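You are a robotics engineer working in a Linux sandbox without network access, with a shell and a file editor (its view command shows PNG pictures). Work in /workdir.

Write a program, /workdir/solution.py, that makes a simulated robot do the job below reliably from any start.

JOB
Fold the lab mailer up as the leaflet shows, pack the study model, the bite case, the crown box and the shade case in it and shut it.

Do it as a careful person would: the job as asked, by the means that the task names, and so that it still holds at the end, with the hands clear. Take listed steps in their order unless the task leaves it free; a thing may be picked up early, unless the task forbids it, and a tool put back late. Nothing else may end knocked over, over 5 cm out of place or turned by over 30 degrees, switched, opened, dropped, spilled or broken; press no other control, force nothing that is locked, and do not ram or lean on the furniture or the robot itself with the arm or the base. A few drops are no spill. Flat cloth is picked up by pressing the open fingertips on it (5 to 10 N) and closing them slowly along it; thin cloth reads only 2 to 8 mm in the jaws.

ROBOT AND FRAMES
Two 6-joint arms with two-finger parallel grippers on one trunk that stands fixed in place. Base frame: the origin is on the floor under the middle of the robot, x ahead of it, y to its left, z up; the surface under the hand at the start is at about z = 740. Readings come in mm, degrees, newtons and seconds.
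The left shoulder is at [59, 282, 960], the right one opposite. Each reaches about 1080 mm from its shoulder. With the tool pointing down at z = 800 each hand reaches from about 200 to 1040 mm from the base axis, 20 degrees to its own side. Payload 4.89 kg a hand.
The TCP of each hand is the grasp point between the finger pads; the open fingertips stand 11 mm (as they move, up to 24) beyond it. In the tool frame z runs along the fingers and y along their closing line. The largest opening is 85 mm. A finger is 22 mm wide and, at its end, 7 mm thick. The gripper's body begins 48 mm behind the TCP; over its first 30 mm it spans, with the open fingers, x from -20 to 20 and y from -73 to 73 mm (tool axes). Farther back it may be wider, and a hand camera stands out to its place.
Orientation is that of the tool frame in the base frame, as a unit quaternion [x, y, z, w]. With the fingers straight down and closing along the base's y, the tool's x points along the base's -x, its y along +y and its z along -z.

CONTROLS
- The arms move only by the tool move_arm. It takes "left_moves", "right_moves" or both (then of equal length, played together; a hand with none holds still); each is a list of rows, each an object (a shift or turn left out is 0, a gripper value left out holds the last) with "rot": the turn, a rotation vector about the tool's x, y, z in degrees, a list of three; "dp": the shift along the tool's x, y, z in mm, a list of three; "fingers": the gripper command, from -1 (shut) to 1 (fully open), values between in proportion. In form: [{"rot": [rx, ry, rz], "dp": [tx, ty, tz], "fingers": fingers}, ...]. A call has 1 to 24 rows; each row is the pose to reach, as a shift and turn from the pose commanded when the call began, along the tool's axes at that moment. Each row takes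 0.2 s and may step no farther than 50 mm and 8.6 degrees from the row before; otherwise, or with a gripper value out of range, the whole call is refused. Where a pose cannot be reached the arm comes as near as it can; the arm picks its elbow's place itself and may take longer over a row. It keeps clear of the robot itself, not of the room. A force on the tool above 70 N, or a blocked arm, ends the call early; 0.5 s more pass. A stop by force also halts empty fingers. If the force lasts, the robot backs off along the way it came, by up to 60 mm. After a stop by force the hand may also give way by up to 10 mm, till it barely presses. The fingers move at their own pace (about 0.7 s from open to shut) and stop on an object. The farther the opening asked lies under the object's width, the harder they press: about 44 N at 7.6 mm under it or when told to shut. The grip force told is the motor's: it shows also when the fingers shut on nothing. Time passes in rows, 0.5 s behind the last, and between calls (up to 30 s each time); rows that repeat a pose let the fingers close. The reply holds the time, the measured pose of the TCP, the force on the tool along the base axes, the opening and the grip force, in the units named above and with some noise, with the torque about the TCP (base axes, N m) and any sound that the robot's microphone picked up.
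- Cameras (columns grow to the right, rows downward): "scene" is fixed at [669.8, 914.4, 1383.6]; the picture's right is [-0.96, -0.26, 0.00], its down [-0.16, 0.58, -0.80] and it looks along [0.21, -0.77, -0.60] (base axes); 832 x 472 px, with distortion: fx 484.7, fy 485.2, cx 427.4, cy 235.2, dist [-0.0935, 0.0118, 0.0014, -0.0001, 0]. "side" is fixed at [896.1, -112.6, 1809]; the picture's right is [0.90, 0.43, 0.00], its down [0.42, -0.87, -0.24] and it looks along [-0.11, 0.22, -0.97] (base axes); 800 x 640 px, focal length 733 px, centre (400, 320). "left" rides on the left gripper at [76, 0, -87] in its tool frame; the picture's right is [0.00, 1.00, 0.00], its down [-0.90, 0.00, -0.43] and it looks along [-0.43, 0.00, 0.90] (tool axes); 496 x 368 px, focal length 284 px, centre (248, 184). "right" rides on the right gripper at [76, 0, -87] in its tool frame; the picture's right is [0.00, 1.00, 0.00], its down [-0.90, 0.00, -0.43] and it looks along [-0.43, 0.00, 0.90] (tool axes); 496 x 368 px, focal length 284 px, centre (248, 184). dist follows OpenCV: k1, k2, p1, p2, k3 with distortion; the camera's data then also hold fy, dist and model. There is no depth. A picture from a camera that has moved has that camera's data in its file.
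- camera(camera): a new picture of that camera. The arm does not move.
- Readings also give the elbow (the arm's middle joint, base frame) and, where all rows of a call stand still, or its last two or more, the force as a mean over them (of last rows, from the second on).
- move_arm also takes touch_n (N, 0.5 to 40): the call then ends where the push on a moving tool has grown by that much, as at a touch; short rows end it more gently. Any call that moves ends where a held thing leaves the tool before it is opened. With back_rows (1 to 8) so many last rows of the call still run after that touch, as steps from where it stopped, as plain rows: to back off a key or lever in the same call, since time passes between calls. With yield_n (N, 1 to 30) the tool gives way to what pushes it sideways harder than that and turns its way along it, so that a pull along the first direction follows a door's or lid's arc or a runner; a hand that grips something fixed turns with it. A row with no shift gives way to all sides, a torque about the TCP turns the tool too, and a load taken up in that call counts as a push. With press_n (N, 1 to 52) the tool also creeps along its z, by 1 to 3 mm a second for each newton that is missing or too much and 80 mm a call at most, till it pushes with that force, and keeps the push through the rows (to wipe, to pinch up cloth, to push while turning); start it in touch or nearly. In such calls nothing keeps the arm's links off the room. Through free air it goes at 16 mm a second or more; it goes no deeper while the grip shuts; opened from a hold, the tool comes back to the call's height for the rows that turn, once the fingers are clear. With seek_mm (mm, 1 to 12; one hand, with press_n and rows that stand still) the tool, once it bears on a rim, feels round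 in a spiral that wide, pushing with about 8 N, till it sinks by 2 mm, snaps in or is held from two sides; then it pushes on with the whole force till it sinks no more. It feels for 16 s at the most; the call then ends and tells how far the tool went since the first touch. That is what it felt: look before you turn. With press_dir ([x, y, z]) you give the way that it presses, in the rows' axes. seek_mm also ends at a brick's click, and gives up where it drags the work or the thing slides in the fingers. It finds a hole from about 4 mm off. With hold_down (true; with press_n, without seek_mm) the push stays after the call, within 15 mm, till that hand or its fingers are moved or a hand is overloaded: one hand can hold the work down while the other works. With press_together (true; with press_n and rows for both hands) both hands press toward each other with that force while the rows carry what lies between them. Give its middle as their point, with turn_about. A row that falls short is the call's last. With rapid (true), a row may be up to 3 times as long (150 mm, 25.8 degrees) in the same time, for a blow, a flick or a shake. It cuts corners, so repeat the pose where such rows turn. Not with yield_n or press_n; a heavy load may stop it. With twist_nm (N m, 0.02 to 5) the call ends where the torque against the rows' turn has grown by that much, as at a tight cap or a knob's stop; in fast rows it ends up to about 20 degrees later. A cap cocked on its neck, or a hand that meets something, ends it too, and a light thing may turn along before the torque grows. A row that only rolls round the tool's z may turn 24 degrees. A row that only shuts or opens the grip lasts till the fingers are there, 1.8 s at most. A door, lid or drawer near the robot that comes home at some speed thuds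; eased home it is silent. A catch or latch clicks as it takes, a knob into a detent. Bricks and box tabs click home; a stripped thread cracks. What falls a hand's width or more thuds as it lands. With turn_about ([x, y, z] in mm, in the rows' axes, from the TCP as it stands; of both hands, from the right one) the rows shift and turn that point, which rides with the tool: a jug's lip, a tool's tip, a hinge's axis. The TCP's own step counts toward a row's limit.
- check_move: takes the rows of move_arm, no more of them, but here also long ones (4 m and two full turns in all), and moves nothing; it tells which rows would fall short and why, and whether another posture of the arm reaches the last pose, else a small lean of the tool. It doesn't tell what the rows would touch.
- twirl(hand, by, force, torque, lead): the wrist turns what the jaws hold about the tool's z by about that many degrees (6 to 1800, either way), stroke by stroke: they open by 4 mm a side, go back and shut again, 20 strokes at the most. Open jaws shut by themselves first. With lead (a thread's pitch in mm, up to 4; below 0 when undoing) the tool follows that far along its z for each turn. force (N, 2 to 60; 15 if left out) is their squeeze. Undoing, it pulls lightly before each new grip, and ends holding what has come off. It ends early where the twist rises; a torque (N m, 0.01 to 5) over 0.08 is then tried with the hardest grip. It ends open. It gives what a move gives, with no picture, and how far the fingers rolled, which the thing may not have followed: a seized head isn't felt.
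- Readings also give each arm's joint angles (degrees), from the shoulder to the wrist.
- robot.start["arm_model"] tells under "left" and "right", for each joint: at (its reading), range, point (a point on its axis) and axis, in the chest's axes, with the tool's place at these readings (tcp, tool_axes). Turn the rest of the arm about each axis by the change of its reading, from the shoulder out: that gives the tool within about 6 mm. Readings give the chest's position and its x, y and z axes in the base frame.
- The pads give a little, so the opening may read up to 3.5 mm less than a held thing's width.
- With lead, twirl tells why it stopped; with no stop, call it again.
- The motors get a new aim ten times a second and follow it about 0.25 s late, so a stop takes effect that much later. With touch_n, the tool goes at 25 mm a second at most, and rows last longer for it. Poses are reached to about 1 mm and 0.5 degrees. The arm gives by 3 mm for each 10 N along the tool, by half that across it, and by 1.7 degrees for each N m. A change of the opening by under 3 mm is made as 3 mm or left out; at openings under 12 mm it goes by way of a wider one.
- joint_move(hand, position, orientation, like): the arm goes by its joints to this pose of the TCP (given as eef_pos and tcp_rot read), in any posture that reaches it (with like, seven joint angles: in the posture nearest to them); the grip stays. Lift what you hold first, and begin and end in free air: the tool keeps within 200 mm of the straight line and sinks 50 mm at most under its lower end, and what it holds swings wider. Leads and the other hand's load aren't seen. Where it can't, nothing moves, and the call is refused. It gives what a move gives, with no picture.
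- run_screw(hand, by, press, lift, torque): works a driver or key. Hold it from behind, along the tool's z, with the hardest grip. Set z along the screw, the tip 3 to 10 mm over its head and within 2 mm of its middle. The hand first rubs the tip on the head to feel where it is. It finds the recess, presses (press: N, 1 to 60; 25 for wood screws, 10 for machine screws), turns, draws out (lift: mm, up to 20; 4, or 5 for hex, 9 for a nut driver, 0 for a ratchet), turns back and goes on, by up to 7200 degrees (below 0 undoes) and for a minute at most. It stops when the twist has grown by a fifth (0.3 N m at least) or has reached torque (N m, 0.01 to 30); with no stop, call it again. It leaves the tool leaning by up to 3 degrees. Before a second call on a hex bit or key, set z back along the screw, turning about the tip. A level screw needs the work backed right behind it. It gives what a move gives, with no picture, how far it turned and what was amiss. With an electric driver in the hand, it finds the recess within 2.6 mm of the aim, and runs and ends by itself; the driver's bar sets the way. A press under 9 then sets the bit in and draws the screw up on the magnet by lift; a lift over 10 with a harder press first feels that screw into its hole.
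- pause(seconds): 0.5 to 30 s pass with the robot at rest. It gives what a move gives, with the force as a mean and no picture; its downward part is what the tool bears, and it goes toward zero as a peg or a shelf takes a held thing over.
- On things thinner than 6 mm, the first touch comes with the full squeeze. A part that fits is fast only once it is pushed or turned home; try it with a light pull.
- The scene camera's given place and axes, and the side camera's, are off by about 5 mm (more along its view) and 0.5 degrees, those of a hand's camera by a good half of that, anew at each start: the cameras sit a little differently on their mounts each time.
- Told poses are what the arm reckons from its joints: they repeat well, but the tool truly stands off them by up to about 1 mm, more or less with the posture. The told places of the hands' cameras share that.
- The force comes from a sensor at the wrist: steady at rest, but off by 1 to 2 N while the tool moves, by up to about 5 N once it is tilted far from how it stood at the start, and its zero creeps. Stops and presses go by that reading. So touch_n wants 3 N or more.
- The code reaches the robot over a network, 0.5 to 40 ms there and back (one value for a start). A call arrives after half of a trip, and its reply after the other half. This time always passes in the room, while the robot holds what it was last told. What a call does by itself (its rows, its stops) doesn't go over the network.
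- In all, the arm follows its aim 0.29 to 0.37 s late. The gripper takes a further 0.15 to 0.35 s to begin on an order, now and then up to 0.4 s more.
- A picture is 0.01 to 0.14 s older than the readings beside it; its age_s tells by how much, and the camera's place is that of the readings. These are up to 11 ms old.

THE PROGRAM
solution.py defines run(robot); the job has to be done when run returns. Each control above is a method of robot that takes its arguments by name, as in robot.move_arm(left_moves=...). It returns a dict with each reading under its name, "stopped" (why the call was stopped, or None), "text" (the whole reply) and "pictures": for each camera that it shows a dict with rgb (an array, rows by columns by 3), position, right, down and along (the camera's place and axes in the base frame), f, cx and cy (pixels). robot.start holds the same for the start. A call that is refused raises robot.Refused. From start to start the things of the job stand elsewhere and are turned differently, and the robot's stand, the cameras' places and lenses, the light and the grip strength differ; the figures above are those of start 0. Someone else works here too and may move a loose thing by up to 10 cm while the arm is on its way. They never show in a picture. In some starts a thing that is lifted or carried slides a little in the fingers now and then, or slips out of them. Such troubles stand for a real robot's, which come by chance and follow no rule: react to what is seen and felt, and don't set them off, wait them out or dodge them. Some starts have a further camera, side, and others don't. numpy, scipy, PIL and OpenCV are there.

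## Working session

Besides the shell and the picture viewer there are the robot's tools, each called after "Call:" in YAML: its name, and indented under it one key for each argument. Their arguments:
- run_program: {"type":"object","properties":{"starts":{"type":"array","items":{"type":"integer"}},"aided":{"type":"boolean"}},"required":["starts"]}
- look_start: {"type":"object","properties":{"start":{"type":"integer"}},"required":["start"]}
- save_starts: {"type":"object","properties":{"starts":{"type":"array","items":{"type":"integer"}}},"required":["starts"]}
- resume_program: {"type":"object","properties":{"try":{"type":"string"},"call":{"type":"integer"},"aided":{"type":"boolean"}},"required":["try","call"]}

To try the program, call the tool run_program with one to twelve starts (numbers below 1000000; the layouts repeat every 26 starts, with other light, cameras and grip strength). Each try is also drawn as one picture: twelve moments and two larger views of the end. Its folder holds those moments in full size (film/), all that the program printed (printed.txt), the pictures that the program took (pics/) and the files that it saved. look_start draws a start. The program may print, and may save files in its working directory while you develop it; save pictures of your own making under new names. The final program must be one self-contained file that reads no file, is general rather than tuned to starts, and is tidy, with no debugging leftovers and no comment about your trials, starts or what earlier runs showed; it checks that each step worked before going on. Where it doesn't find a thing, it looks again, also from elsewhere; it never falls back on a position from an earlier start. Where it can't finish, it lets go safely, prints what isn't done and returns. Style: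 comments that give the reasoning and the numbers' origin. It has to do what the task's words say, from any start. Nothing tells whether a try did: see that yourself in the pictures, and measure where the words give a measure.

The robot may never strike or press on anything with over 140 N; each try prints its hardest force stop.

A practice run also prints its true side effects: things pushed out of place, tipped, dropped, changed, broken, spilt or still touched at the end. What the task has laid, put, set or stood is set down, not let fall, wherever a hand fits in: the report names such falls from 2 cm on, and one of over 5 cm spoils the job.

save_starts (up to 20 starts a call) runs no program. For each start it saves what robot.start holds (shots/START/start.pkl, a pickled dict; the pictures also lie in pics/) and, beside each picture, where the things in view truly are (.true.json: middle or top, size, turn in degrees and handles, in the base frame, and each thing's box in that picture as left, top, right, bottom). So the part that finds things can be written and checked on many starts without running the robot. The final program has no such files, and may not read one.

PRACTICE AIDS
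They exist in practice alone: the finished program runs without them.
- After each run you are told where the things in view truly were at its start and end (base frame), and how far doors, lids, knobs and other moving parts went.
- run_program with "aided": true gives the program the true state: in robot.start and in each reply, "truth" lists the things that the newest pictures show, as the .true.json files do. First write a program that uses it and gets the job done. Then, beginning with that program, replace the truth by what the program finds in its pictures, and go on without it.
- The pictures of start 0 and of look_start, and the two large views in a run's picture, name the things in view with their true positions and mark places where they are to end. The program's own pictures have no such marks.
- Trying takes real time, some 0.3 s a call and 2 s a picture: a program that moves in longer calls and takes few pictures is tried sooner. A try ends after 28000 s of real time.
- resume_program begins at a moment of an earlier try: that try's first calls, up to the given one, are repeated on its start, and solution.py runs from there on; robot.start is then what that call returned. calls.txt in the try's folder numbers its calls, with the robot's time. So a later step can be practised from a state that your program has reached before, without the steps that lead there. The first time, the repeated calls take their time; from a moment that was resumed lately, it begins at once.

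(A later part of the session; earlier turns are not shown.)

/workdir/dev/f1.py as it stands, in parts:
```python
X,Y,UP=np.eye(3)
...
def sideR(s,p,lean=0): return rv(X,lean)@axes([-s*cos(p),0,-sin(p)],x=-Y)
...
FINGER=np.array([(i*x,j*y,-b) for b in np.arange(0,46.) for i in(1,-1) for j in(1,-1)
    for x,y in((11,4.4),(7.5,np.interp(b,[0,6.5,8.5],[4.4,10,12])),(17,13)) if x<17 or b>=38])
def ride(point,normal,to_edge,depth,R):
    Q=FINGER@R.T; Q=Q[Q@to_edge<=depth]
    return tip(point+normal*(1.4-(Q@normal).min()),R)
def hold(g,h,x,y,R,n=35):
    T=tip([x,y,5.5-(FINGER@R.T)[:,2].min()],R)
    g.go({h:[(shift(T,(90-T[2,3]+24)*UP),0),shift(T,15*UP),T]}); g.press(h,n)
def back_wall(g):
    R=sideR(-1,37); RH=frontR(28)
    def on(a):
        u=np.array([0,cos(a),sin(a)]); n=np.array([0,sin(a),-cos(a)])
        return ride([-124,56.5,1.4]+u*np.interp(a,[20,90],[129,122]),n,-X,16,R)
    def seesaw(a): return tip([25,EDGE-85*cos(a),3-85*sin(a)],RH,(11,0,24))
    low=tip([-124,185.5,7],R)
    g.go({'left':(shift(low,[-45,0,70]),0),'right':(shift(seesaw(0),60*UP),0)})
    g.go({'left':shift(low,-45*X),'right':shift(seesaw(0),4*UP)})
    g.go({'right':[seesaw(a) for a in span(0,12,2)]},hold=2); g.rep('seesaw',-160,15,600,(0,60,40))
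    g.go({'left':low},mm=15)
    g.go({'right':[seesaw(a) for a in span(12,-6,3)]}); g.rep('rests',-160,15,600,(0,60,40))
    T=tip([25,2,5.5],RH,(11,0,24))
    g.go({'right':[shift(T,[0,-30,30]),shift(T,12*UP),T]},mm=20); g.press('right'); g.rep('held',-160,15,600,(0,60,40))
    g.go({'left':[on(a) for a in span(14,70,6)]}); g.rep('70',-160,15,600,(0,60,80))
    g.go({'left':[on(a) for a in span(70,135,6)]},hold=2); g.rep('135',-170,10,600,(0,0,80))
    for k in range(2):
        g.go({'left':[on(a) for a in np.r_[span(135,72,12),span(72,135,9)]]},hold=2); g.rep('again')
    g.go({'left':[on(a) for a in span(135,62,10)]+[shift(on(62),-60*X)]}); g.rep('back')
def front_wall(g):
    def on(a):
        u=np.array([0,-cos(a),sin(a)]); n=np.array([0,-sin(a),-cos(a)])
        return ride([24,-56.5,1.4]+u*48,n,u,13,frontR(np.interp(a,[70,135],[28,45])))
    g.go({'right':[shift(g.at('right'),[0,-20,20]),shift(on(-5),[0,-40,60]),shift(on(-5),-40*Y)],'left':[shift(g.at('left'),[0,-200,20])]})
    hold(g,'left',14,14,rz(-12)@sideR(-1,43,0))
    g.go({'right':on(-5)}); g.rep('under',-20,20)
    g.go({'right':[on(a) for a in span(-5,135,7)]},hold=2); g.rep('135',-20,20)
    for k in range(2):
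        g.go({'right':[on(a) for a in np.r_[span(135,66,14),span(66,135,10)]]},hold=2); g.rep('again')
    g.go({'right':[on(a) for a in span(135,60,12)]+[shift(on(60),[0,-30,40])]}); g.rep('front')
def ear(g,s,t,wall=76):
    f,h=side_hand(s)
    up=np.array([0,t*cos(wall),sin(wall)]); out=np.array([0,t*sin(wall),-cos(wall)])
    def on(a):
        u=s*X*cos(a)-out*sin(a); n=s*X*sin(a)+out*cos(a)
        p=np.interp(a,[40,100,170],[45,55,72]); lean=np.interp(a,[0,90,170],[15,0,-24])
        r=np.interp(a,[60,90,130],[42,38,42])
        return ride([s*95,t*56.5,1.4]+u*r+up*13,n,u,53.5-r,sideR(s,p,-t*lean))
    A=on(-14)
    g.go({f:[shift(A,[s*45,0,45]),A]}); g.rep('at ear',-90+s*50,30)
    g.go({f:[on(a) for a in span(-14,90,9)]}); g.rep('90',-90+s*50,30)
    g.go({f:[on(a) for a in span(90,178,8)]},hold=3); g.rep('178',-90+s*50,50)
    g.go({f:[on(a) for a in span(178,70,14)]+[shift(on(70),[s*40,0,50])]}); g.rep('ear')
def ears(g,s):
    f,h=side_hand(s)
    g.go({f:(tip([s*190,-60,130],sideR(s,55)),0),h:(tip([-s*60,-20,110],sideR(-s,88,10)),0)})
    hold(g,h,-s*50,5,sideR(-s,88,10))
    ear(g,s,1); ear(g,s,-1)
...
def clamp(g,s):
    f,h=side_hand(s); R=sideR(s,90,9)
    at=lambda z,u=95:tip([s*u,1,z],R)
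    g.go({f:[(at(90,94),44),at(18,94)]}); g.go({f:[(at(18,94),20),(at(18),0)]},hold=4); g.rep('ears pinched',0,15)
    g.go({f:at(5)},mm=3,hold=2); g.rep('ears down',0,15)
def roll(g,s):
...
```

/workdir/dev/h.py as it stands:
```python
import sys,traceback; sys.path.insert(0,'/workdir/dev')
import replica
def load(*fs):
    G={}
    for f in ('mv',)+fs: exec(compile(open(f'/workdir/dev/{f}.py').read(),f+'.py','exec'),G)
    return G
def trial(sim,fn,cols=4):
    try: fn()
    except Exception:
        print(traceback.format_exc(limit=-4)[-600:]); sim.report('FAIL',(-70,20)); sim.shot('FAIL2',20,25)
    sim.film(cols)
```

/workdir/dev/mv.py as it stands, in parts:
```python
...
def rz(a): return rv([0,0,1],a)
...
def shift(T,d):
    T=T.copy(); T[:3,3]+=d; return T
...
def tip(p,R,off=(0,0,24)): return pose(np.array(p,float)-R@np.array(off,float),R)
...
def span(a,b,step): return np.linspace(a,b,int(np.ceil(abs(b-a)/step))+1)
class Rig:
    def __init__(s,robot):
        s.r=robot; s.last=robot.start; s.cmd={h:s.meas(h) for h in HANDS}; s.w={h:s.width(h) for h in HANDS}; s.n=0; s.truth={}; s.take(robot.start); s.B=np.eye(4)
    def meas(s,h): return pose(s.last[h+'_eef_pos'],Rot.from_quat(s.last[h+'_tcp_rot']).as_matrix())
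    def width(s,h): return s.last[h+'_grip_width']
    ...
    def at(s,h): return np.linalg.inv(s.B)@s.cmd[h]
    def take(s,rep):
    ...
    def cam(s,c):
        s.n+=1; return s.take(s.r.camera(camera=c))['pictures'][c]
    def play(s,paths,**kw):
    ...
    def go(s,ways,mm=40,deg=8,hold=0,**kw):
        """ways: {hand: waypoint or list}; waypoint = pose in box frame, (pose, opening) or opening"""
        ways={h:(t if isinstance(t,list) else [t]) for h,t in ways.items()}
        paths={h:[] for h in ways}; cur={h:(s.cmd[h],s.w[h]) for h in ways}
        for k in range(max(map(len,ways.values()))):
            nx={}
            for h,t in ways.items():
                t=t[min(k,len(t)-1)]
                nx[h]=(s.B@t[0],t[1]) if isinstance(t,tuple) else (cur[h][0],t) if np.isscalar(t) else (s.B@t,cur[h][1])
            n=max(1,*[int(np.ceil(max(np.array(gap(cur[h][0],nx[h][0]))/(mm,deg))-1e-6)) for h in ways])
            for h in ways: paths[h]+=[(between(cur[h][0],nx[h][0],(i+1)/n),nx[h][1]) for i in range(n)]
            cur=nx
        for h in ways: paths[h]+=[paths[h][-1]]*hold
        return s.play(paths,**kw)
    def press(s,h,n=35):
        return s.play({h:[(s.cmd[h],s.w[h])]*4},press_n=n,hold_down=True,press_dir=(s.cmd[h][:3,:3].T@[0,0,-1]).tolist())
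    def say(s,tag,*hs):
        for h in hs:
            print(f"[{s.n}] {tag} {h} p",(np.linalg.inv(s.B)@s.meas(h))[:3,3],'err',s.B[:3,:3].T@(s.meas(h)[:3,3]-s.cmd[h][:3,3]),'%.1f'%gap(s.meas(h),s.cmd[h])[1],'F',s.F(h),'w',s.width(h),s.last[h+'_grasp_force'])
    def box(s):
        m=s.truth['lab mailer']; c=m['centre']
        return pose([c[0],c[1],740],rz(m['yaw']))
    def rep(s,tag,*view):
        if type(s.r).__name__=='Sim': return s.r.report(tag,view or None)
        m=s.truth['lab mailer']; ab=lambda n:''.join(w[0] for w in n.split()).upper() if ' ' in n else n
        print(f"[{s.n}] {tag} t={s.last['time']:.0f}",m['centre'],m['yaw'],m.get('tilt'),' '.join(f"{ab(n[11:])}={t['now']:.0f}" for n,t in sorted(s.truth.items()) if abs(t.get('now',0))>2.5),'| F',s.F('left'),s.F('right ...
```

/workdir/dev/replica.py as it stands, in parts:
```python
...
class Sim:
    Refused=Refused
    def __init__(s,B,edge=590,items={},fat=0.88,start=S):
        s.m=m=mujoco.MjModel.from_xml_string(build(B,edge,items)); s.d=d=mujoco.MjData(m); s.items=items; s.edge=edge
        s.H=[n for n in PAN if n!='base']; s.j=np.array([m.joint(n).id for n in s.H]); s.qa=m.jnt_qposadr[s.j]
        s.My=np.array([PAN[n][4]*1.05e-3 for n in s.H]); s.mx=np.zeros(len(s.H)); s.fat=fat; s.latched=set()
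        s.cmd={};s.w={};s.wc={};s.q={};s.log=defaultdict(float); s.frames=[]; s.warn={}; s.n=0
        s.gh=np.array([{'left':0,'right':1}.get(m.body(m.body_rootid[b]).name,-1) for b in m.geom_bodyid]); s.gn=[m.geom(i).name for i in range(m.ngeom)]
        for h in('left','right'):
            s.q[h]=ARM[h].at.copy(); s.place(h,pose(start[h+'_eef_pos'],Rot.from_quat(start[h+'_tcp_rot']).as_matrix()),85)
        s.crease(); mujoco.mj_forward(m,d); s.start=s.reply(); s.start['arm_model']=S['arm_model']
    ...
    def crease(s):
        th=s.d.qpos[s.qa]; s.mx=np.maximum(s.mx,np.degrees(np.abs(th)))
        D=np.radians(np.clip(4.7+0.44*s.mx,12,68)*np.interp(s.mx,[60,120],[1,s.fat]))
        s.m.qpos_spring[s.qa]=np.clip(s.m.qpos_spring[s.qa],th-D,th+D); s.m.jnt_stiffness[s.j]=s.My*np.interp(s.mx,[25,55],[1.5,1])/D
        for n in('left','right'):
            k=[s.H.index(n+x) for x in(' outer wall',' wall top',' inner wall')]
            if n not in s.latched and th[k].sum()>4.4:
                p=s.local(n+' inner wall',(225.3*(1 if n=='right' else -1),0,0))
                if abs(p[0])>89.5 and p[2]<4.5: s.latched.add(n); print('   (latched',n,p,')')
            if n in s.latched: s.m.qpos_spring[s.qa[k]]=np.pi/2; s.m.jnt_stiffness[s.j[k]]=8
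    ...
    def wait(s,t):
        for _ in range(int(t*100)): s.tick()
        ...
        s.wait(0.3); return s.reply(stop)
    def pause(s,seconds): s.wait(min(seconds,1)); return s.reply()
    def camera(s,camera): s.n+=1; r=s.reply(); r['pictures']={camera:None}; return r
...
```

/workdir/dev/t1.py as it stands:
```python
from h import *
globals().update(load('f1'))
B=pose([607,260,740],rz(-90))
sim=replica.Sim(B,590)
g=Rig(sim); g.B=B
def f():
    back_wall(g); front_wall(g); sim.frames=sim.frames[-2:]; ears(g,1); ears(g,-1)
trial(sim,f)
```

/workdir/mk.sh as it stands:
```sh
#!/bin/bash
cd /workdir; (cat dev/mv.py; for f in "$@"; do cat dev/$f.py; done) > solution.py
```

View /workdir/v/sim.png

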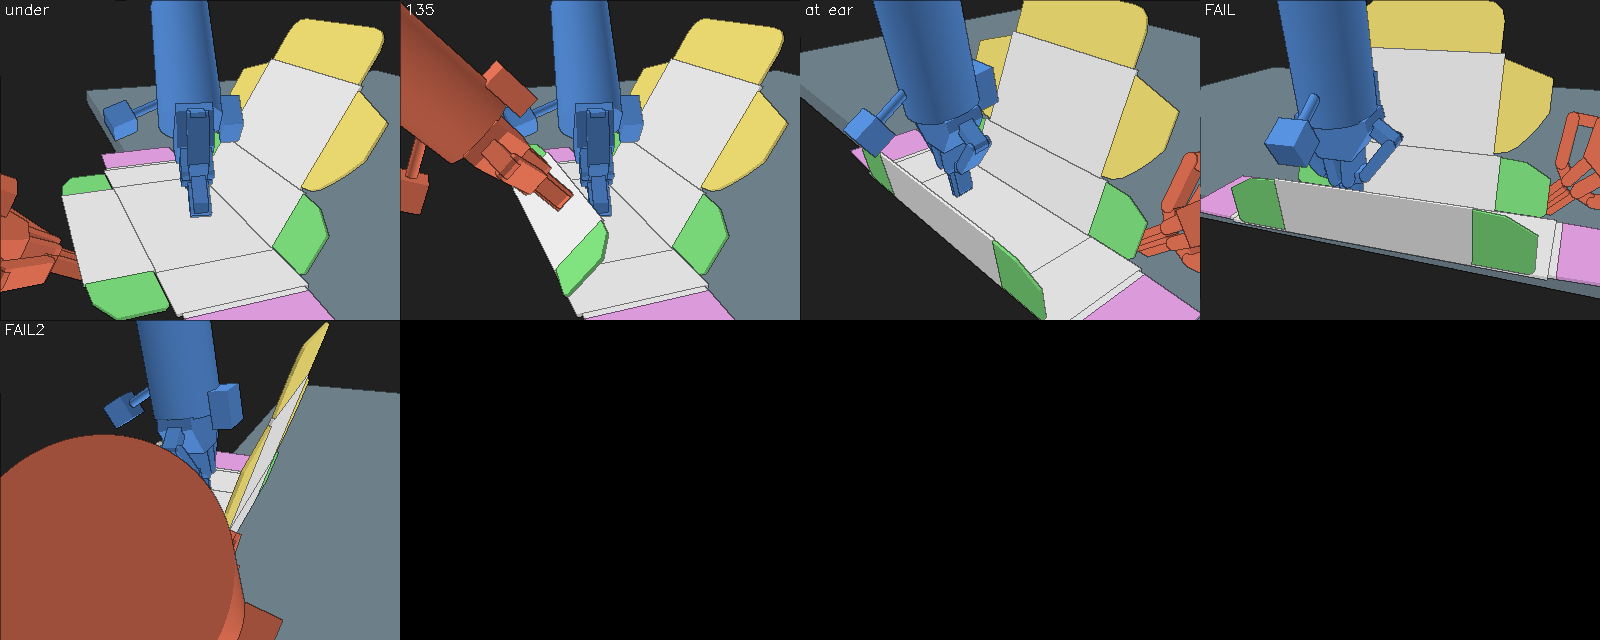

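```bash
cd /workdir && python - <<'E'
s=open('dev/f1.py').read()
s=s.replace("def hold(g","""def above(T,z):
    return shift(T,UP*max(0,z-((FINGER+[0,0,24])@T[2,:3]).min()-T[2,3]))
def hold(g""")
s=s.replace("rz(-12)@sideR(-1,43,0)","rz(8)@sideR(-1,43,0)")
s=s.replace("return ride([s*95,t*56.5,1.4]+u*r+up*13,n,u,53.5-r,sideR(s,p,-t*lean))","return above(ride([s*95,t*56.5,1.4]+u*r+up*13,n,u,53.5-r,sideR(s,p,-t*lean)),7)")
open('dev/f1.py','w').write(s)
E
python dev/t1.py | tail -n +17
```

```text
== under t=33 [605.6 259.8 741.3] yaw -89.3 BW=71/126 lid=-0/11 LBE=-0/4 LLW=-0/11 RBE=-0/4
     touch: R pad > base 9, L pad > base 12, L backing > base 6
     WARN: L upper/R w3 9
== 135 t=38 [606.5 259.6 741.3] yaw -89.0 FW=136/136 BW=71/126 lid=-0/11 LFE=-11/11 LBE=-0/4 LLW=-0/11 RFE=-11/11 RBE=-0/4
     touch: L pad > base 22, L backing > base 18, R pad > front wall 14, L palm > front wall 11
== again t=42 [606.8 259.4 741.3] yaw -88.8 FW=135/136 BW=71/126 lid=-0/11 LFE=-10/11 LBE=-0/4 LLW=-0/11 RFE=-10/11 RBE=-0/4
     touch: L pad > base 23, L backing > base 16, L palm > front wall 11, R pad > front wall 14
== again t=45 [607.  259.3 741.3] yaw -88.6 FW=135/136 BW=71/126 lid=-0/11 LFE=-10/11 LBE=-0/4 LLW=-0/11 RFE=-10/11 RBE=-0/4
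     touch: L pad > base 22, L backing > base 17, L palm > front wall 11, R pad > front wall 15
== front t=48 [607.  259.3 741.3] yaw -88.6 FW=79/136 BW=71/126 lid=-0/11 LFE=-0/11 LBE=-0/4 LLW=-0/11 RFE=-0/11 RBE=-0/4
     touch: L pad > base 22, L backing > base 10, L palm > front wall 9, R pad > front wall 12
== at ear t=54 [607.4 259.5 741.4] yaw -88.2 FW=79/136 BW=71/126 lid=-0/11 LFE=-0/11 LBE=-0/4 LLW=-0/11 RFE=-0/11 RBE=-0/4
     touch: L pad > base 25, L backing > base 6, R pad > table 13
== 90 t=56 [606.5 259.5 741.4] yaw -88.7 FW=79/136 BW=74/126 lid=-0/11 LFE=-0/11 LBE=-0/4 LLW=-0/11 RFE=-0/11 RBE=90/90
     touch: R pad > table 34, L pad > base 25, R pad > R back ear 3, R pad > R outer wall 7, R backing > R back ear 2
== 178 t=60 [608.  259.9 741.4] yaw -87.7 FW=79/136 BW=67/126 lid=-0/11 LFE=-0/11 LBE=-0/4 LLW=-0/11 RFE=-0/11 RBE=173/174
     touch: L pad > base 22, R backing > R back ear 2, R pad > R back ear 3
== ear t=62 [608.5 260.  741.4] yaw -87.4 FW=79/136 BW=71/126 lid=-0/11 LFE=-0/11 LBE=-0/4 LLW=-0/11 RFE=-0/11 RBE=114/174
     touch: L pad > base 24, R pad > R back ear 3
== at ear t=64 [608.6 260.1 741.4] yaw -87.3 FW=79/136 BW=71/126 lid=-0/11 LFE=-0/11 LBE=-0/4 LLW=-0/11 RFE=-0/11 RBE=114/174
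     touch: L pad > base 23
== 90 t=66 [609.9 260.4 741.4] yaw -86.4 FW=84/136 BW=71/126 lid=-0/11 LFE=0/11 LBE=-0/4 LLW=-0/11 RFE=94/94 RBE=114/174
     touch: L pad > base 25, R pad > R front ear 3, R backing > R front ear 4
== 178 t=70 [609.1 260.4 741.4] yaw -86.8 FW=59/136 BW=71/126 lid=-0/11 LFE=-0/11 LBE=-0/4 LLW=-0/11 RFE=180/180 RBE=114/174
     touch: L pad > base 24, R backing > R front ear 4, R pad > R front ear 6, R pad > front wall 3
== ear t=72 [609.4 260.5 741.4] yaw -86.6 FW=79/136 BW=71/126 lid=-0/11 LFE=-0/11 LBE=-0/4 LLW=-0/11 RFE=120/180 RBE=114/174
     touch: L pad > base 23, R pad > front wall 3, R pad > R front ear 4
== at ear t=79 [610.  260.2 741.4] yaw -87.2 FW=79/136 BW=71/126 lid=-0/11 LFE=-0/11 LBE=-0/4 LLW=-0/11 RFE=121/180 RBE=114/174
     touch: L pad > base 15, R pad > base 28, R knuckle > R front ear 2
== 90 t=82 [609.2 260.2 741.4] yaw -86.8 FW=79/136 BW=73/126 lid=-0/11 LFE=-0/11 LBE=93/93 LLW=-0/11 RFE=121/180 RBE=114/174
     touch: R pad > base 27, R knuckle > R front ear 1, L pad > L back ear 4, L backing > L back ear 3
== 178 t=85 [611.4 259.6 741.4] yaw -88.2 FW=79/136 BW=67/126 lid=-0/11 LFE=-0/11 LBE=173/174 LLW=-0/11 RFE=121/180 RBE=114/174
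     touch: R pad > base 25, L backing > L back ear 3, R knuckle > R front ear 1, L pad > L back ear 3
== ear t=88 [612.1 259.4 741.4] yaw -88.7 FW=78/136 BW=71/126 lid=-0/11 LFE=-0/11 LBE=114/174 LLW=-0/11 RFE=122/180 RBE=114/174
     touch: R pad > base 26, R knuckle > R front ear 2, L pad > L back ear 2
== at ear t=89 [612.3 259.4 741.4] yaw -88.9 FW=79/136 BW=71/126 lid=-0/11 LFE=-0/11 LBE=114/174 LLW=-0/11 RFE=122/180 RBE=114/174
     touch: R pad > base 25, R knuckle > R front ear 1
== 90 t=92 [613.8 258.9 741.4] yaw -90.0 FW=80/136 BW=71/126 lid=-0/11 LFE=88/88 LBE=114/174 LLW=-0/11 RFE=123/180 RBE=114/174
     touch: R pad > base 26, R knuckle > R front ear 5, L pad > L front ear 3, R link > R front ear 4, L backing > L front ear 3
== 178 t=95 [613.  258.9 741.4] yaw -89.6 FW=56/136 BW=71/126 lid=-0/11 LFE=180/180 LBE=114/174 LLW=-0/11 RFE=120/180 RBE=114/174
     touch: R pad > base 26, L backing > L front ear 4, R link > R front ear 3, R knuckle > R front ear 4, L pad > L front ear 3, L pad > front wall 4
== ear t=98 [613.4 258.8 741.4] yaw -89.9 FW=78/136 BW=71/126 lid=-0/11 LFE=120/180 LBE=114/174 LLW=-0/11 RFE=122/180 RBE=114/174
     touch: R pad > base 26, L pad > front wall 4, L pad > L front ear 5, R knuckle > R front ear 2
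```

View /workdir/v/sim.png

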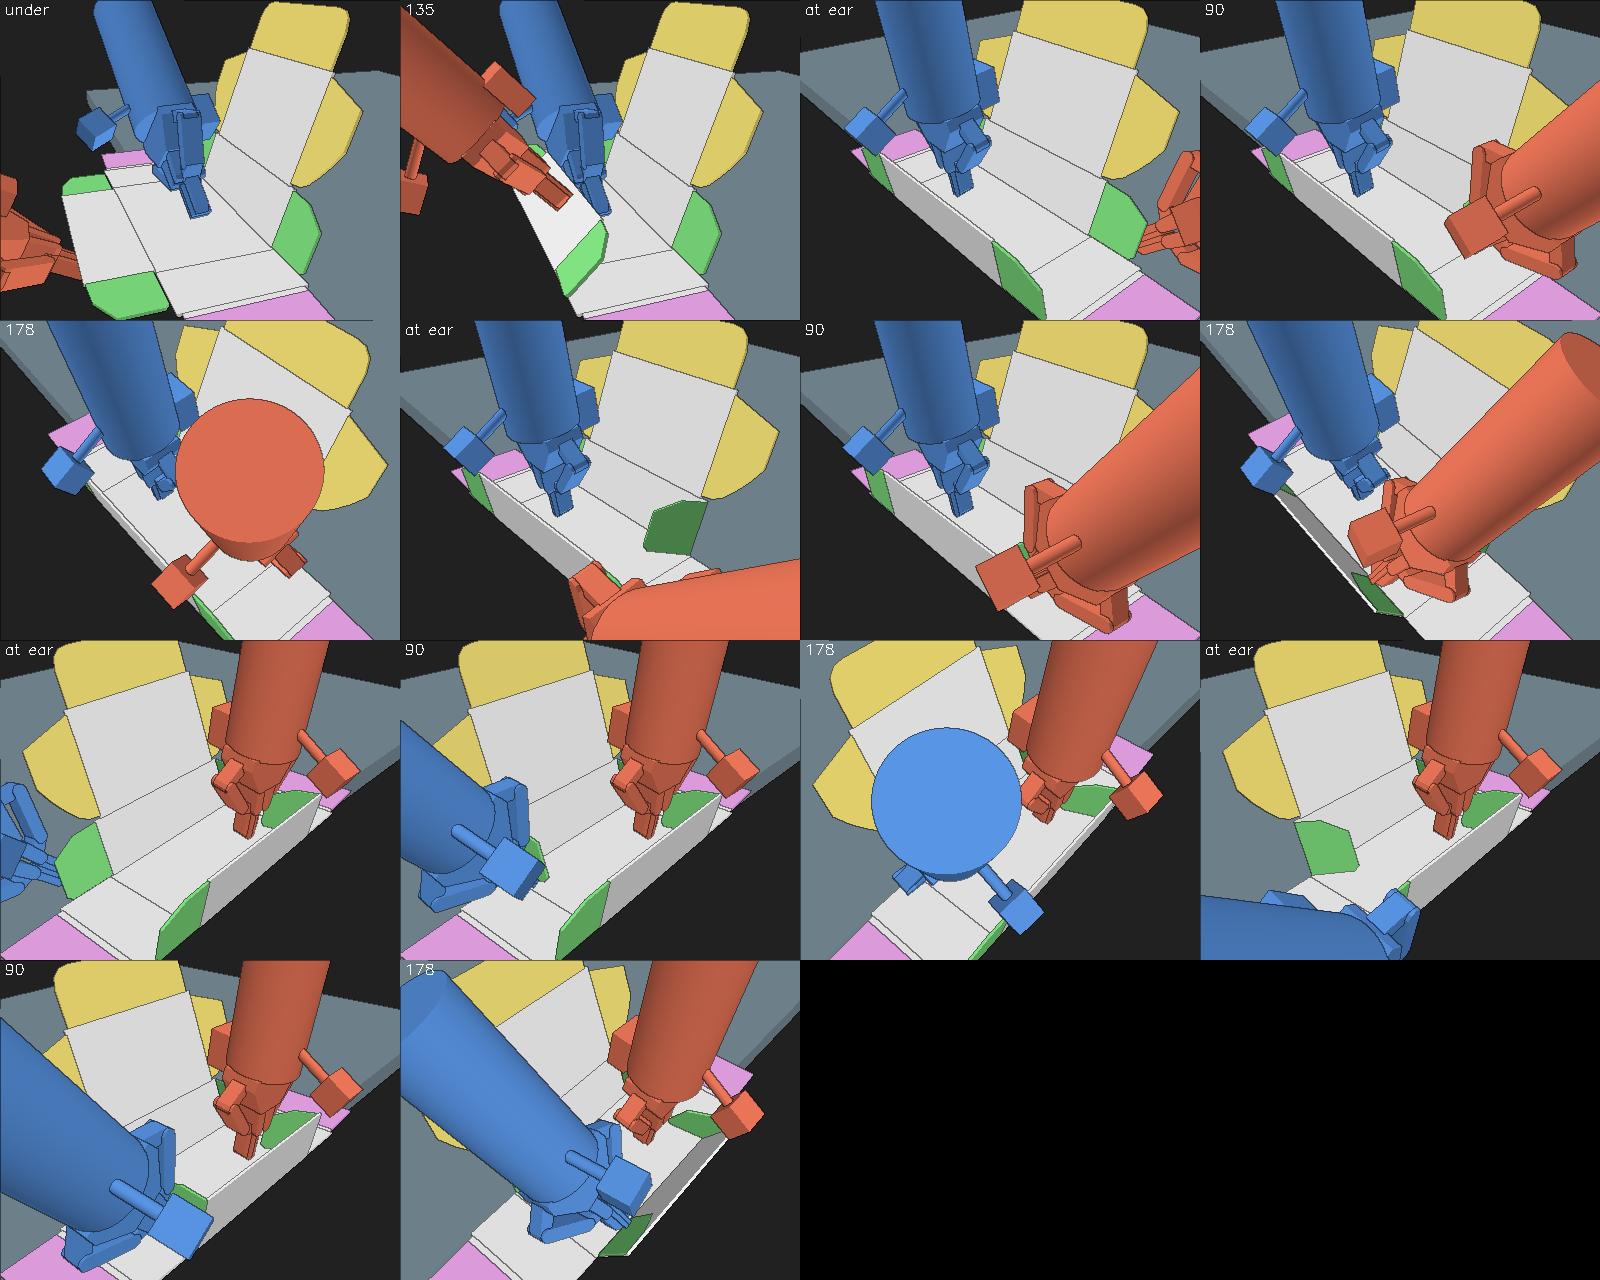

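```bash
cd /workdir && grep -n "above" dev/f1.py; python - <<'E'
s=open('dev/replica.py').read()
s=s.replace("np.clip(4.7+0.44*s.mx,12,68)","np.clip(4.7+0.44*s.mx,12,74)").replace("fat=0.88","fat=0.96")
open('dev/replica.py','w').write(s)
import sys; sys.path.insert(0,'dev')
from h import *
globals().update(load('f1'))
R=sideR(1,45,-15); T=above(tip([0,0,0],R),7); print(T, ((FINGER+[0,0,24])@T[:3,:3].T+T[:3,3]).min(0))
E
```

```text
11:def above(T,z):
53:        return above(ride([s*95,t*56.5,1.4]+u*r+up*13,n,u,53.5-r,sideR(s,p,-t*lean)),7)
[[ 0.  -0.7 -0.7 17. ]
 [-1.   0.2 -0.2  4.4]
 [ 0.3  0.7 -0.7 29.2]
 [ 0.   0.   0.   1. ]] [ -3.1 -11.8   7. ]
```

```bash
cd /workdir && python - <<'E'
s=open('dev/mv.py').read()
s=s.replace("s.B=np.eye(4)\n","s.B=np.eye(4); s.pressing=set()\n")
s=s.replace("""        paths={h:[] for h in ways};""","""        for h in s.pressing&set(ways):
            s.play({h:[(shift(s.cmd[h],[0,0,z]),s.w[h]) for z in(6,12,18,22,22,22)]}); s.cmd[h]=s.meas(h); s.pressing.remove(h)
        paths={h:[] for h in ways};""")
s=s.replace("""    def press(s,h,n=35):
""","""    def press(s,h,n=35):
        s.pressing.add(h)
""")
open('dev/mv.py','w').write(s)
s=open('dev/f1.py').read()
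s=s.replace("hold(g,'left',14,14,rz(8)@sideR(-1,43,0))","hold(g,'left',14,18,sideR(-1,44,0))")
s=s.replace("span(90,178,8)","span(90,165,8)").replace("span(178,70,14)","span(165,70,14)").replace("g.rep('178',-90+s*50,50)","g.rep('165')").replace("; g.rep('at ear',-90+s*50,30)","").replace("g.rep('90',-90+s*50,30)","g.rep('90')")
s=s.replace("[shift(g.at('right'),[0,-20,20]),shift(on(-5),[0,-40,60])","[shift(g.at('right'),[0,-20,30]),shift(on(-5),[0,-40,70])")
s+='''
def rolls(g):
    g.go({'right':shift(g.at('right'),85*UP),'left':(tip([-200,-44,110],sideR(-1,45)),0)})
    clamp(g,1); roll(g,-1)
'''
open('dev/f1.py','w').write(s)
s=open('dev/t1.py').read()
s=s.replace("sim.frames=sim.frames[-2:]; ears(g,1); ears(g,-1)","sim.frames=[]; ears(g,1); ears(g,-1); rolls(g)")
open('dev/t1.py','w').write(s)
E
python dev/t1.py | tail -n +17 | sed 's/ lid=-*0\/11//; s/ LLW=-*0\/11//'
```

```text
== under t=35 [605.7 259.8 741.3] yaw -89.3 BW=65/126 LBE=-0/4 RBE=-0/4
     touch: R pad > base 9, L pad > base 18
     WARN: L upper/R w3 4
== 135 t=40 [606.3 259.6 741.4] yaw -89.3 FW=133/133 BW=65/126 LFE=-8/8 LBE=-0/4 RFE=-8/8 RBE=-0/4
     touch: L pad > base 20, L backing > base 2, R pad > front wall 7
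== again t=43 [606.6 259.6 741.4] yaw -89.2 FW=132/133 BW=65/126 LFE=-8/8 LBE=-0/4 RFE=-8/8 RBE=-0/4
     touch: L pad > base 22, L backing > base 5, R pad > front wall 7
== again t=47 [606.9 259.5 741.4] yaw -89.2 FW=132/133 BW=65/126 LFE=-8/8 LBE=-0/4 RFE=-8/8 RBE=-0/4
     touch: L pad > base 22, L backing > base 4, R pad > front wall 7
== front t=49 [606.9 259.5 741.3] yaw -89.2 FW=72/133 BW=65/126 LFE=-0/8 LBE=-0/4 RFE=-0/8 RBE=-0/4
     touch: L pad > base 22, L backing > base 4, R pad > front wall 7
== 90 t=60 [608.  267.3 741.4] yaw -85.6 FW=72/133 BW=65/126 LFE=-0/8 LBE=-0/4 RFE=-0/8 RBE=-0/9
     touch: L pad > base 28, L backing > base 0, R pad > R back ear 36
== 165 t=63 [608.3 267.1 741.4] yaw -85.5 FW=72/133 BW=65/126 LFE=-0/8 LBE=-0/4 RFE=-0/8 RBE=-0/9
     touch: L pad > base 26
== ear t=65 [608.5 267.1 741.4] yaw -85.4 FW=72/133 BW=65/126 LFE=-0/8 LBE=-0/4 RFE=-0/8 RBE=-0/9
     touch: L pad > base 27
== 90 t=69 [609.3 267.3 741.4] yaw -84.9 FW=77/133 BW=65/126 LFE=-0/8 LBE=-0/4 RFE=81/81 RBE=-0/9
     touch: L pad > base 27, R pad > R front ear 3, R backing > R front ear 2
== 165 t=72 [609.1 267.4 741.4] yaw -85.0 FW=61/133 BW=65/126 LFE=-0/8 LBE=-0/4 RFE=167/167 RBE=-0/9
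     touch: L pad > base 27, R backing > R front ear 4, R pad > R front ear 4
== ear t=75 [609.2 267.4 741.4] yaw -84.9 FW=72/133 BW=65/126 LFE=-0/8 LBE=-0/4 RFE=96/167 RBE=-0/9
     touch: L pad > base 26, R pad > R front ear 3
== 90 t=84 [615.3 265.5 741.4] yaw -89.1 FW=73/133 BW=68/126 LFE=-0/8 LBE=97/97 LLW=8/22 RFE=86/167 RBE=-0/9
     touch: L pad > base 24, R coupler > R front ear 2, R pad > base 28, L coupler > L lid wing 15, L pad > L back ear 4, L backing > L back ear 2
== 165 t=87 [616.4 265.2 741.4] yaw -90.0 FW=73/133 BW=63/126 LFE=-0/8 LBE=153/153 LLW=8/22 RFE=86/167 RBE=-0/9
     touch: R pad > base 26, R coupler > R front ear 2, L pad > L back ear 2, L backing > L back ear 1
== ear t=90 [617.2 264.9 741.4] yaw -90.6 FW=73/133 BW=65/126 LFE=-0/8 LBE=84/153 LLW=8/22 RFE=86/167 RBE=-0/9
     touch: R pad > base 27, L pad > L back ear 2, R coupler > R front ear 2, L backing > L back ear 1
== 90 t=94 [619.2 264.2 741.4] yaw -92.0 FW=76/133 BW=65/126 LFE=106/107 LBE=84/153 LLW=8/22 RFE=87/167 RBE=-0/9
     touch: R pad > base 26, R coupler > R front ear 3, L pad > L front ear 5, L backing > L front ear 5
== 165 t=97 [618.7 264.1 741.3] yaw -91.8 FW=62/133 BW=65/126 LFE=177/177 LBE=84/153 LLW=8/22 RFE=95/167 RBE=-0/9
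     touch: R pad > base 26, L pad > L front ear 7, R coupler > R front ear 3
== ear t=99 [619.4 263.8 741.4] yaw -92.3 FW=67/133 BW=65/126 LFE=106/177 LBE=84/153 LLW=8/22 RFE=86/167 RBE=-0/9
     touch: R pad > base 28, L pad > L front ear 2, R coupler > R front ear 4
== ears pinched t=104 [618.4 255.7 743.5] yaw -93.9 FW=72/133 BW=65/126 LFE=106/177 LBE=84/153 LLW=8/22 RFE=94/167 RBE=-0/9
     touch: R pad > base 24, R coupler > R front ear 1, R pad > R front ear 37
== ears down t=106 [609.6 260.2 745.8] yaw -89.9 FW=87/133 BW=67/126 LFE=106/177 LBE=84/153 LLW=8/22 RFE=90/167 RBE=-0/9
     touch: R pad > R front ear 21, R pad > base 3, R pad > R outer wall 3
== under t=107 [609.  260.5 745.2] yaw -89.8 FW=87/133 BW=67/126 LFE=106/177 LBE=84/153 LLW=8/22 RFE=90/167 RBE=-0/9
     touch: R pad > base 3, R pad > R front ear 21, R pad > R outer wall 2
== up t=111 [617.3 253.9 744.6] yaw -95.6 FW=87/133 BW=66/126 LFE=106/177 LBE=84/153 LLW=8/22 LOW=13/33 LWT=-0/7 LIW=-0/6 RFE=96/167 RBE=-0/9
     touch: R pad > base 5, R pad > R front ear 33, R pad > R outer wall 4, L backing > L inner wall 2, L pad > L inner wall 2
== opened t=113 [614.4 256.3 744.3] yaw -93.5 FW=87/133 BW=66/126 LFE=106/177 LBE=84/153 LLW=8/22 LOW=13/33 LWT=-0/7 LIW=-0/6 RFE=94/167 RBE=-0/9
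     touch: R pad > R front ear 29, R pad > base 1
== 60 t=116 [613.3 257.5 744.4] yaw -92.4 FW=86/133 BW=66/126 LFE=106/177 LBE=84/153 LLW=8/22 LOW=13/33 LWT=-0/7 LIW=-0/6 RFE=92/167 RBE=-0/9
     touch: R pad > R front ear 30, R pad > base 5
== vertical t=118 [613.4 257.8 744.5] yaw -92.2 FW=86/133 BW=66/126 LFE=106/177 LBE=84/153 LLW=8/22 LOW=13/33 LWT=-0/7 LIW=-0/6 RFE=92/167 RBE=-0/9
     touch: R pad > R front ear 29, R pad > base 4
== down t=120 [613.  258.4 744.5] yaw -91.6 FW=86/133 BW=66/126 LFE=106/177 LBE=84/153 LLW=8/22 LOW=13/33 LWT=-0/7 LIW=-0/6 RFE=92/167 RBE=-0/9
     touch: R pad > R front ear 30, R pad > base 5
== 16 t=124 [611.8 259.8 744.6] yaw -90.2 FW=85/133 BW=66/126 LFE=100/177 LBE=84/153 LLW=8/22 LOW=13/33 LWT=-0/7 LIW=-0/6 RFE=90/167 RBE=-0/9
     touch: R pad > R front ear 32, R pad > base 3, R pad > R outer wall 3, L pad > L front ear 1
== shut t=125 [611.2 260.4 744.5] yaw -89.8 FW=85/133 BW=66/126 LFE=92/177 LBE=84/153 LLW=8/22 LOW=13/33 LWT=-0/7 LIW=-0/6 RFE=90/167 RBE=-0/9
     touch: R pad > R front ear 27, R pad > base 1, L pad > L front ear 1, R pad > R outer wall 2, L pad > L back ear 1
```

View /workdir/v/sim.png

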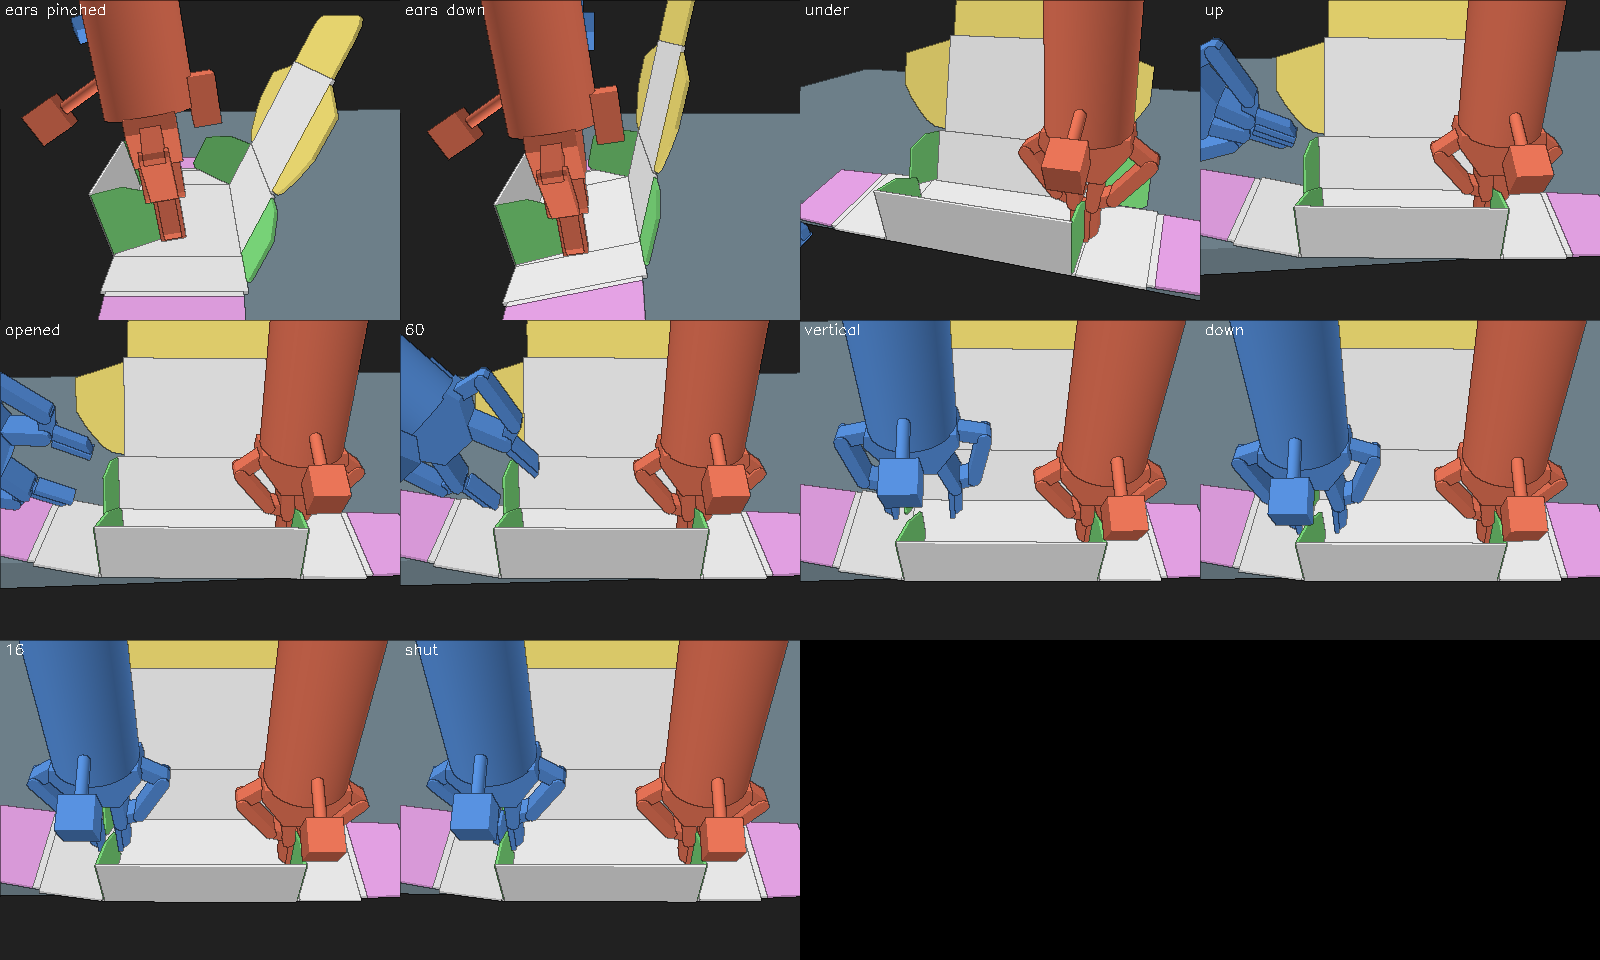

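```bash
cd /workdir && python - <<'E'
s=open('dev/replica.py').read()
s=s.replace("*np.interp(s.mx,[60,120],[1,s.fat]))","*(1-s.rho))\n        s.rho+=(0.135-s.rho)*.01/3.5*(np.abs(th-s.m.qpos_spring[s.qa])>.8*D)")
s=s.replace("s.fat=fat;","s.rho=np.zeros(len(s.H));").replace("s.wait(min(seconds,1))","s.wait(seconds)")
open('dev/replica.py','w').write(s)
s=open('dev/mv.py').read()
s=s.replace("    def say(s","    def wait(s,t): s.n+=1; return s.take(s.r.pause(seconds=t))\n    def say(s")
open('dev/mv.py','w').write(s)
s=open('dev/f1.py').read()
s=s.replace("""    for k in range(2):
        g.go({'left':[on(a) for a in np.r_[span(135,72,12),span(72,135,9)]]},hold=2); g.rep('again')
""","    g.wait(8)\n").replace("""    for k in range(2):
        g.go({'right':[on(a) for a in np.r_[span(135,66,14),span(66,135,10)]]},hold=2); g.rep('again')
""","    g.wait(8)\n")
s=s.replace("span(70,135,6)","span(70,139,6)").replace("span(135,62,10)","span(139,62,10)")
s=s.replace("span(-5,135,7)","span(-5,138,7)").replace("span(135,60,12)","span(138,60,12)")
s=s.replace("def ear(g,s,t,wall=76):\n","def ear(g,s,t):\n    wall=75 if t>0 else 79\n")
s=s.replace("""    A=on(-14)
    g.go({f:[shift(A,[s*45,0,45]),A]})""","""    A=shift(on(0),t*14*Y)
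    g.go({f:[shift(A,[s*60,0,40]),shift(A,[s*35,0,0]),A]})""").replace("span(-14,90,9)","span(0,90,9)")
s=s.replace("span(90,165,8)]},hold=3)","span(90,(168 if t>0 else 163),8)]},hold=3)").replace("span(165,70,14)","span(160,70,14)")
s=s.replace("hold(g,h,-s*50,5,sideR(-s,88,10))","hold(g,h,-s*35,5,sideR(-s,82,10))")
open('dev/f1.py','w').write(s)
E
python dev/t1.py | tail -n +9 | sed 's/ lid=-*0\/11//; s/ LLW=-*0\/11//'
```

```text
== 135 t=17 [606.5 259.9 741.3] yaw -90.0 BW=127/127 lid=15/15 LBE=-5/5 LLW=11/11 RBE=-5/5
     touch: R pad > base 17, L pad > L lid wing 4
== back t=28 [605.7 259.8 741.4] yaw -89.2 BW=72/127 lid=4/15 LBE=-0/5 RBE=-0/5
     touch: R pad > base 10, L pad > L lid wing 4
== under t=36 [605.7 259.8 741.3] yaw -89.2 BW=70/127 lid=4/15 LBE=-0/5 RBE=-0/5
     touch: R pad > base 9, L housing > lid 0, L pad > base 18, L housing > back wall 0
     WARN: L upper/R w3 4
== 135 t=41 [606.1 259.6 741.4] yaw -89.2 FW=134/134 BW=70/127 lid=4/15 LFE=-10/10 LBE=-0/5 RFE=-10/10 RBE=-0/5
     touch: L pad > base 24, L housing > back wall 0, R pad > front wall 8, L backing > base 5
== front t=51 [607.  259.5 741.4] yaw -89.1 FW=78/134 BW=71/127 lid=4/15 LFE=-0/10 LBE=-0/5 RFE=-0/10 RBE=-0/5
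     touch: L pad > base 23, L backing > base 5, R pad > front wall 8, L housing > back wall 0
== 90 t=62 [606.9 259.7 741.4] yaw -89.1 FW=78/134 BW=76/127 lid=4/15 LFE=-0/10 LBE=-0/5 RFE=-0/10 RBE=90/90
     touch: L pad > base 39, L housing > back wall 0, L housing > lid 0, R pad > R back ear 3, R backing > R back ear 2
== 165 t=65 [607.4 259.9 741.4] yaw -88.8 FW=78/134 BW=67/127 lid=4/15 LFE=-0/10 LBE=-0/5 RFE=-0/10 RBE=162/162
     touch: L pad > base 40, R backing > R back ear 2, R pad > R back ear 3
== ear t=67 [607.6 260.  741.4] yaw -88.7 FW=78/134 BW=72/127 lid=4/15 LFE=-0/10 LBE=-0/5 RFE=-0/10 RBE=96/162
     touch: L pad > base 38, R pad > R back ear 2, R backing > R back ear 0
== 90 t=71 [608.2 260.3 741.4] yaw -88.3 FW=83/134 BW=72/127 lid=4/15 LFE=-0/10 LBE=-0/5 RFE=91/91 RBE=96/162
     touch: L pad > base 40, R pad > R front ear 2, R backing > R front ear 2
== 165 t=74 [608.1 260.4 741.4] yaw -88.3 FW=71/134 BW=72/127 lid=4/15 LFE=-0/10 LBE=-0/5 RFE=163/163 RBE=96/162
     touch: L pad > base 38, R backing > R front ear 3, R pad > R front ear 3
== ear t=77 [608.2 260.5 741.4] yaw -88.2 FW=78/134 BW=72/127 lid=4/15 LFE=-0/10 LBE=-0/5 RFE=97/163 RBE=96/162
     touch: L pad > base 38, R pad > R front ear 2
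== 90 t=87 [608.2 260.3 741.4] yaw -88.2 FW=78/134 BW=76/127 lid=4/15 LFE=-0/10 LBE=92/92 RFE=97/163 RBE=96/162
     touch: L pad > base 38, R pad > base 38, L pad > L back ear 3, L backing > L back ear 2
== 165 t=90 [608.9 260.  741.4] yaw -88.8 FW=78/134 BW=67/127 lid=4/15 LFE=-0/10 LBE=164/164 RFE=97/163 RBE=96/162
     touch: R pad > base 39, L backing > L back ear 3, L pad > L back ear 2
== ear t=92 [609.2 259.9 741.4] yaw -89.0 FW=78/134 BW=72/127 lid=4/15 LFE=-0/10 LBE=97/164 RFE=97/163 RBE=96/162
     touch: R pad > base 38, L pad > L back ear 2
== 90 t=96 [610.1 259.6 741.4] yaw -89.7 FW=83/134 BW=72/127 lid=4/15 LFE=89/89 LBE=97/164 RFE=97/163 RBE=96/162
     touch: R pad > base 40, L pad > L front ear 3, L backing > L front ear 2
== 165 t=99 [610.1 259.4 741.4] yaw -89.8 FW=71/134 BW=73/127 lid=4/15 LFE=162/162 LBE=97/164 RFE=97/163 RBE=96/162
     touch: R pad > base 37, L backing > L front ear 2, L pad > L front ear 2
== ear t=102 [610.3 259.3 741.4] yaw -89.9 FW=78/134 BW=73/127 lid=4/15 LFE=96/162 LBE=97/164 RFE=97/163 RBE=96/162
     touch: R pad > base 39, L pad > L front ear 2
== ears pinched t=106 [610.7 259.9 741.5] yaw -90.2 FW=78/134 BW=72/127 lid=4/15 LFE=96/162 LBE=97/164 RFE=90/163 RBE=90/162
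     touch: R pad > base 36, R pad > R front ear 9, R pad > R back ear 13
== ears down t=108 [610.  259.9 742.8] yaw -90.0 FW=89/134 BW=84/127 lid=4/15 LFE=96/162 LBE=97/164 RFE=90/163 RBE=90/162
     touch: R pad > R front ear 11, R pad > R back ear 15
== under t=110 [609.8 260.  742.7] yaw -90.0 FW=90/134 BW=85/127 lid=4/15 LFE=96/162 LBE=97/164 RFE=90/163 RBE=90/162
     touch: R pad > R front ear 7, R pad > R back ear 11
== up t=113 [608.7 259.7 742. ] yaw -89.9 FW=90/134 BW=85/127 lid=4/15 LFE=96/162 LBE=97/164 LOW=90/90 LWT=4/7 LIW=4/6 RFE=90/163 RBE=90/162
     touch: R pad > R front ear 16, R pad > R back ear 21, L backing > L inner wall 3, L pad > L inner wall 2
== opened t=116 [608.6 259.7 741.8] yaw -90.0 FW=90/134 BW=84/127 lid=4/15 LFE=96/162 LBE=97/164 LOW=88/91 LWT=4/7 LIW=3/6 RFE=90/163 RBE=90/162
     touch: R pad > R front ear 10, R pad > R back ear 14, L pad > L inner wall 2
== 60 t=118 [608.  259.6 741.6] yaw -89.7 FW=90/134 BW=84/127 lid=4/15 LFE=96/162 LBE=97/164 LOW=91/91 LWT=52/52 LIW=7/11 RFE=90/163 RBE=90/162
     touch: R pad > R front ear 13, R pad > R back ear 18, L pad > L inner wall 4
== vertical t=120 [608.4 259.9 741.5] yaw -90.0 FW=90/134 BW=84/127 lid=4/15 LFE=96/162 LBE=96/164 LOW=91/91 LWT=89/89 LIW=22/23 RFE=90/163 RBE=90/162
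     touch: R pad > R front ear 9, R pad > R back ear 13, L pad > L inner wall 4
== down t=123 [608.5 259.9 741.6] yaw -90.0 FW=90/134 BW=85/127 lid=4/15 LFE=95/162 LBE=92/164 LOW=90/91 LWT=90/90 LIW=55/55 RFE=90/163 RBE=90/162
     touch: R pad > R front ear 10, R pad > R back ear 16, L pad > L inner wall 4, L pad > L outer wall 6
== 16 t=126 [608.5 260.1 741.4] yaw -90.0 FW=90/134 BW=85/127 lid=4/15 LFE=92/162 LBE=91/164 LOW=90/91 LWT=88/90 LIW=81/81 RFE=90/163 RBE=90/162
     touch: R pad > R front ear 14, R pad > R back ear 18, L pad > L outer wall 4, L pad > L inner wall 3
   (latched left [-90.7   0.    2. ] )
== shut t=127 [608.6 260.  741.5] yaw -90.0 FW=90/134 BW=85/127 lid=4/15 LFE=91/162 LBE=90/164 LOW=90/91 LWT=90/90 LIW=90/91 RFE=90/163 RBE=90/162
     touch: R pad > R front ear 19, R pad > R back ear 24, L pad > L outer wall 12, L pad > L inner wall 11
```

```bash
cd /workdir && sed -n 5,12p runs/016_start23/calls.txt; cat > dev/x1.py <<'E'
def run(robot):
    g=Rig(robot); g.cam('side'); g.B=g.box()
    back_wall(g); front_wall(g); g.cam('side'); ears(g,1); ears(g,-1); g.cam('side'); g.rep('ears done')
    rolls(g); g.cam('left'); g.go({'left':30},hold=3); g.rep('open')
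    g.go({'left':shift(g.at('left'),100*UP)}); g.cam('left'); g.cam('side'); g.rep('end')
E
./mk.sh f1 x1
```

```text
5 11.4 s move_arm
6 13.1 s move_arm
7 18.6 s move_arm
8 19.9 s move_arm
9 21.1 s move_arm
10 21.2 s camera
11 23.5 s move_arm
12 24.9 s move_arm
```

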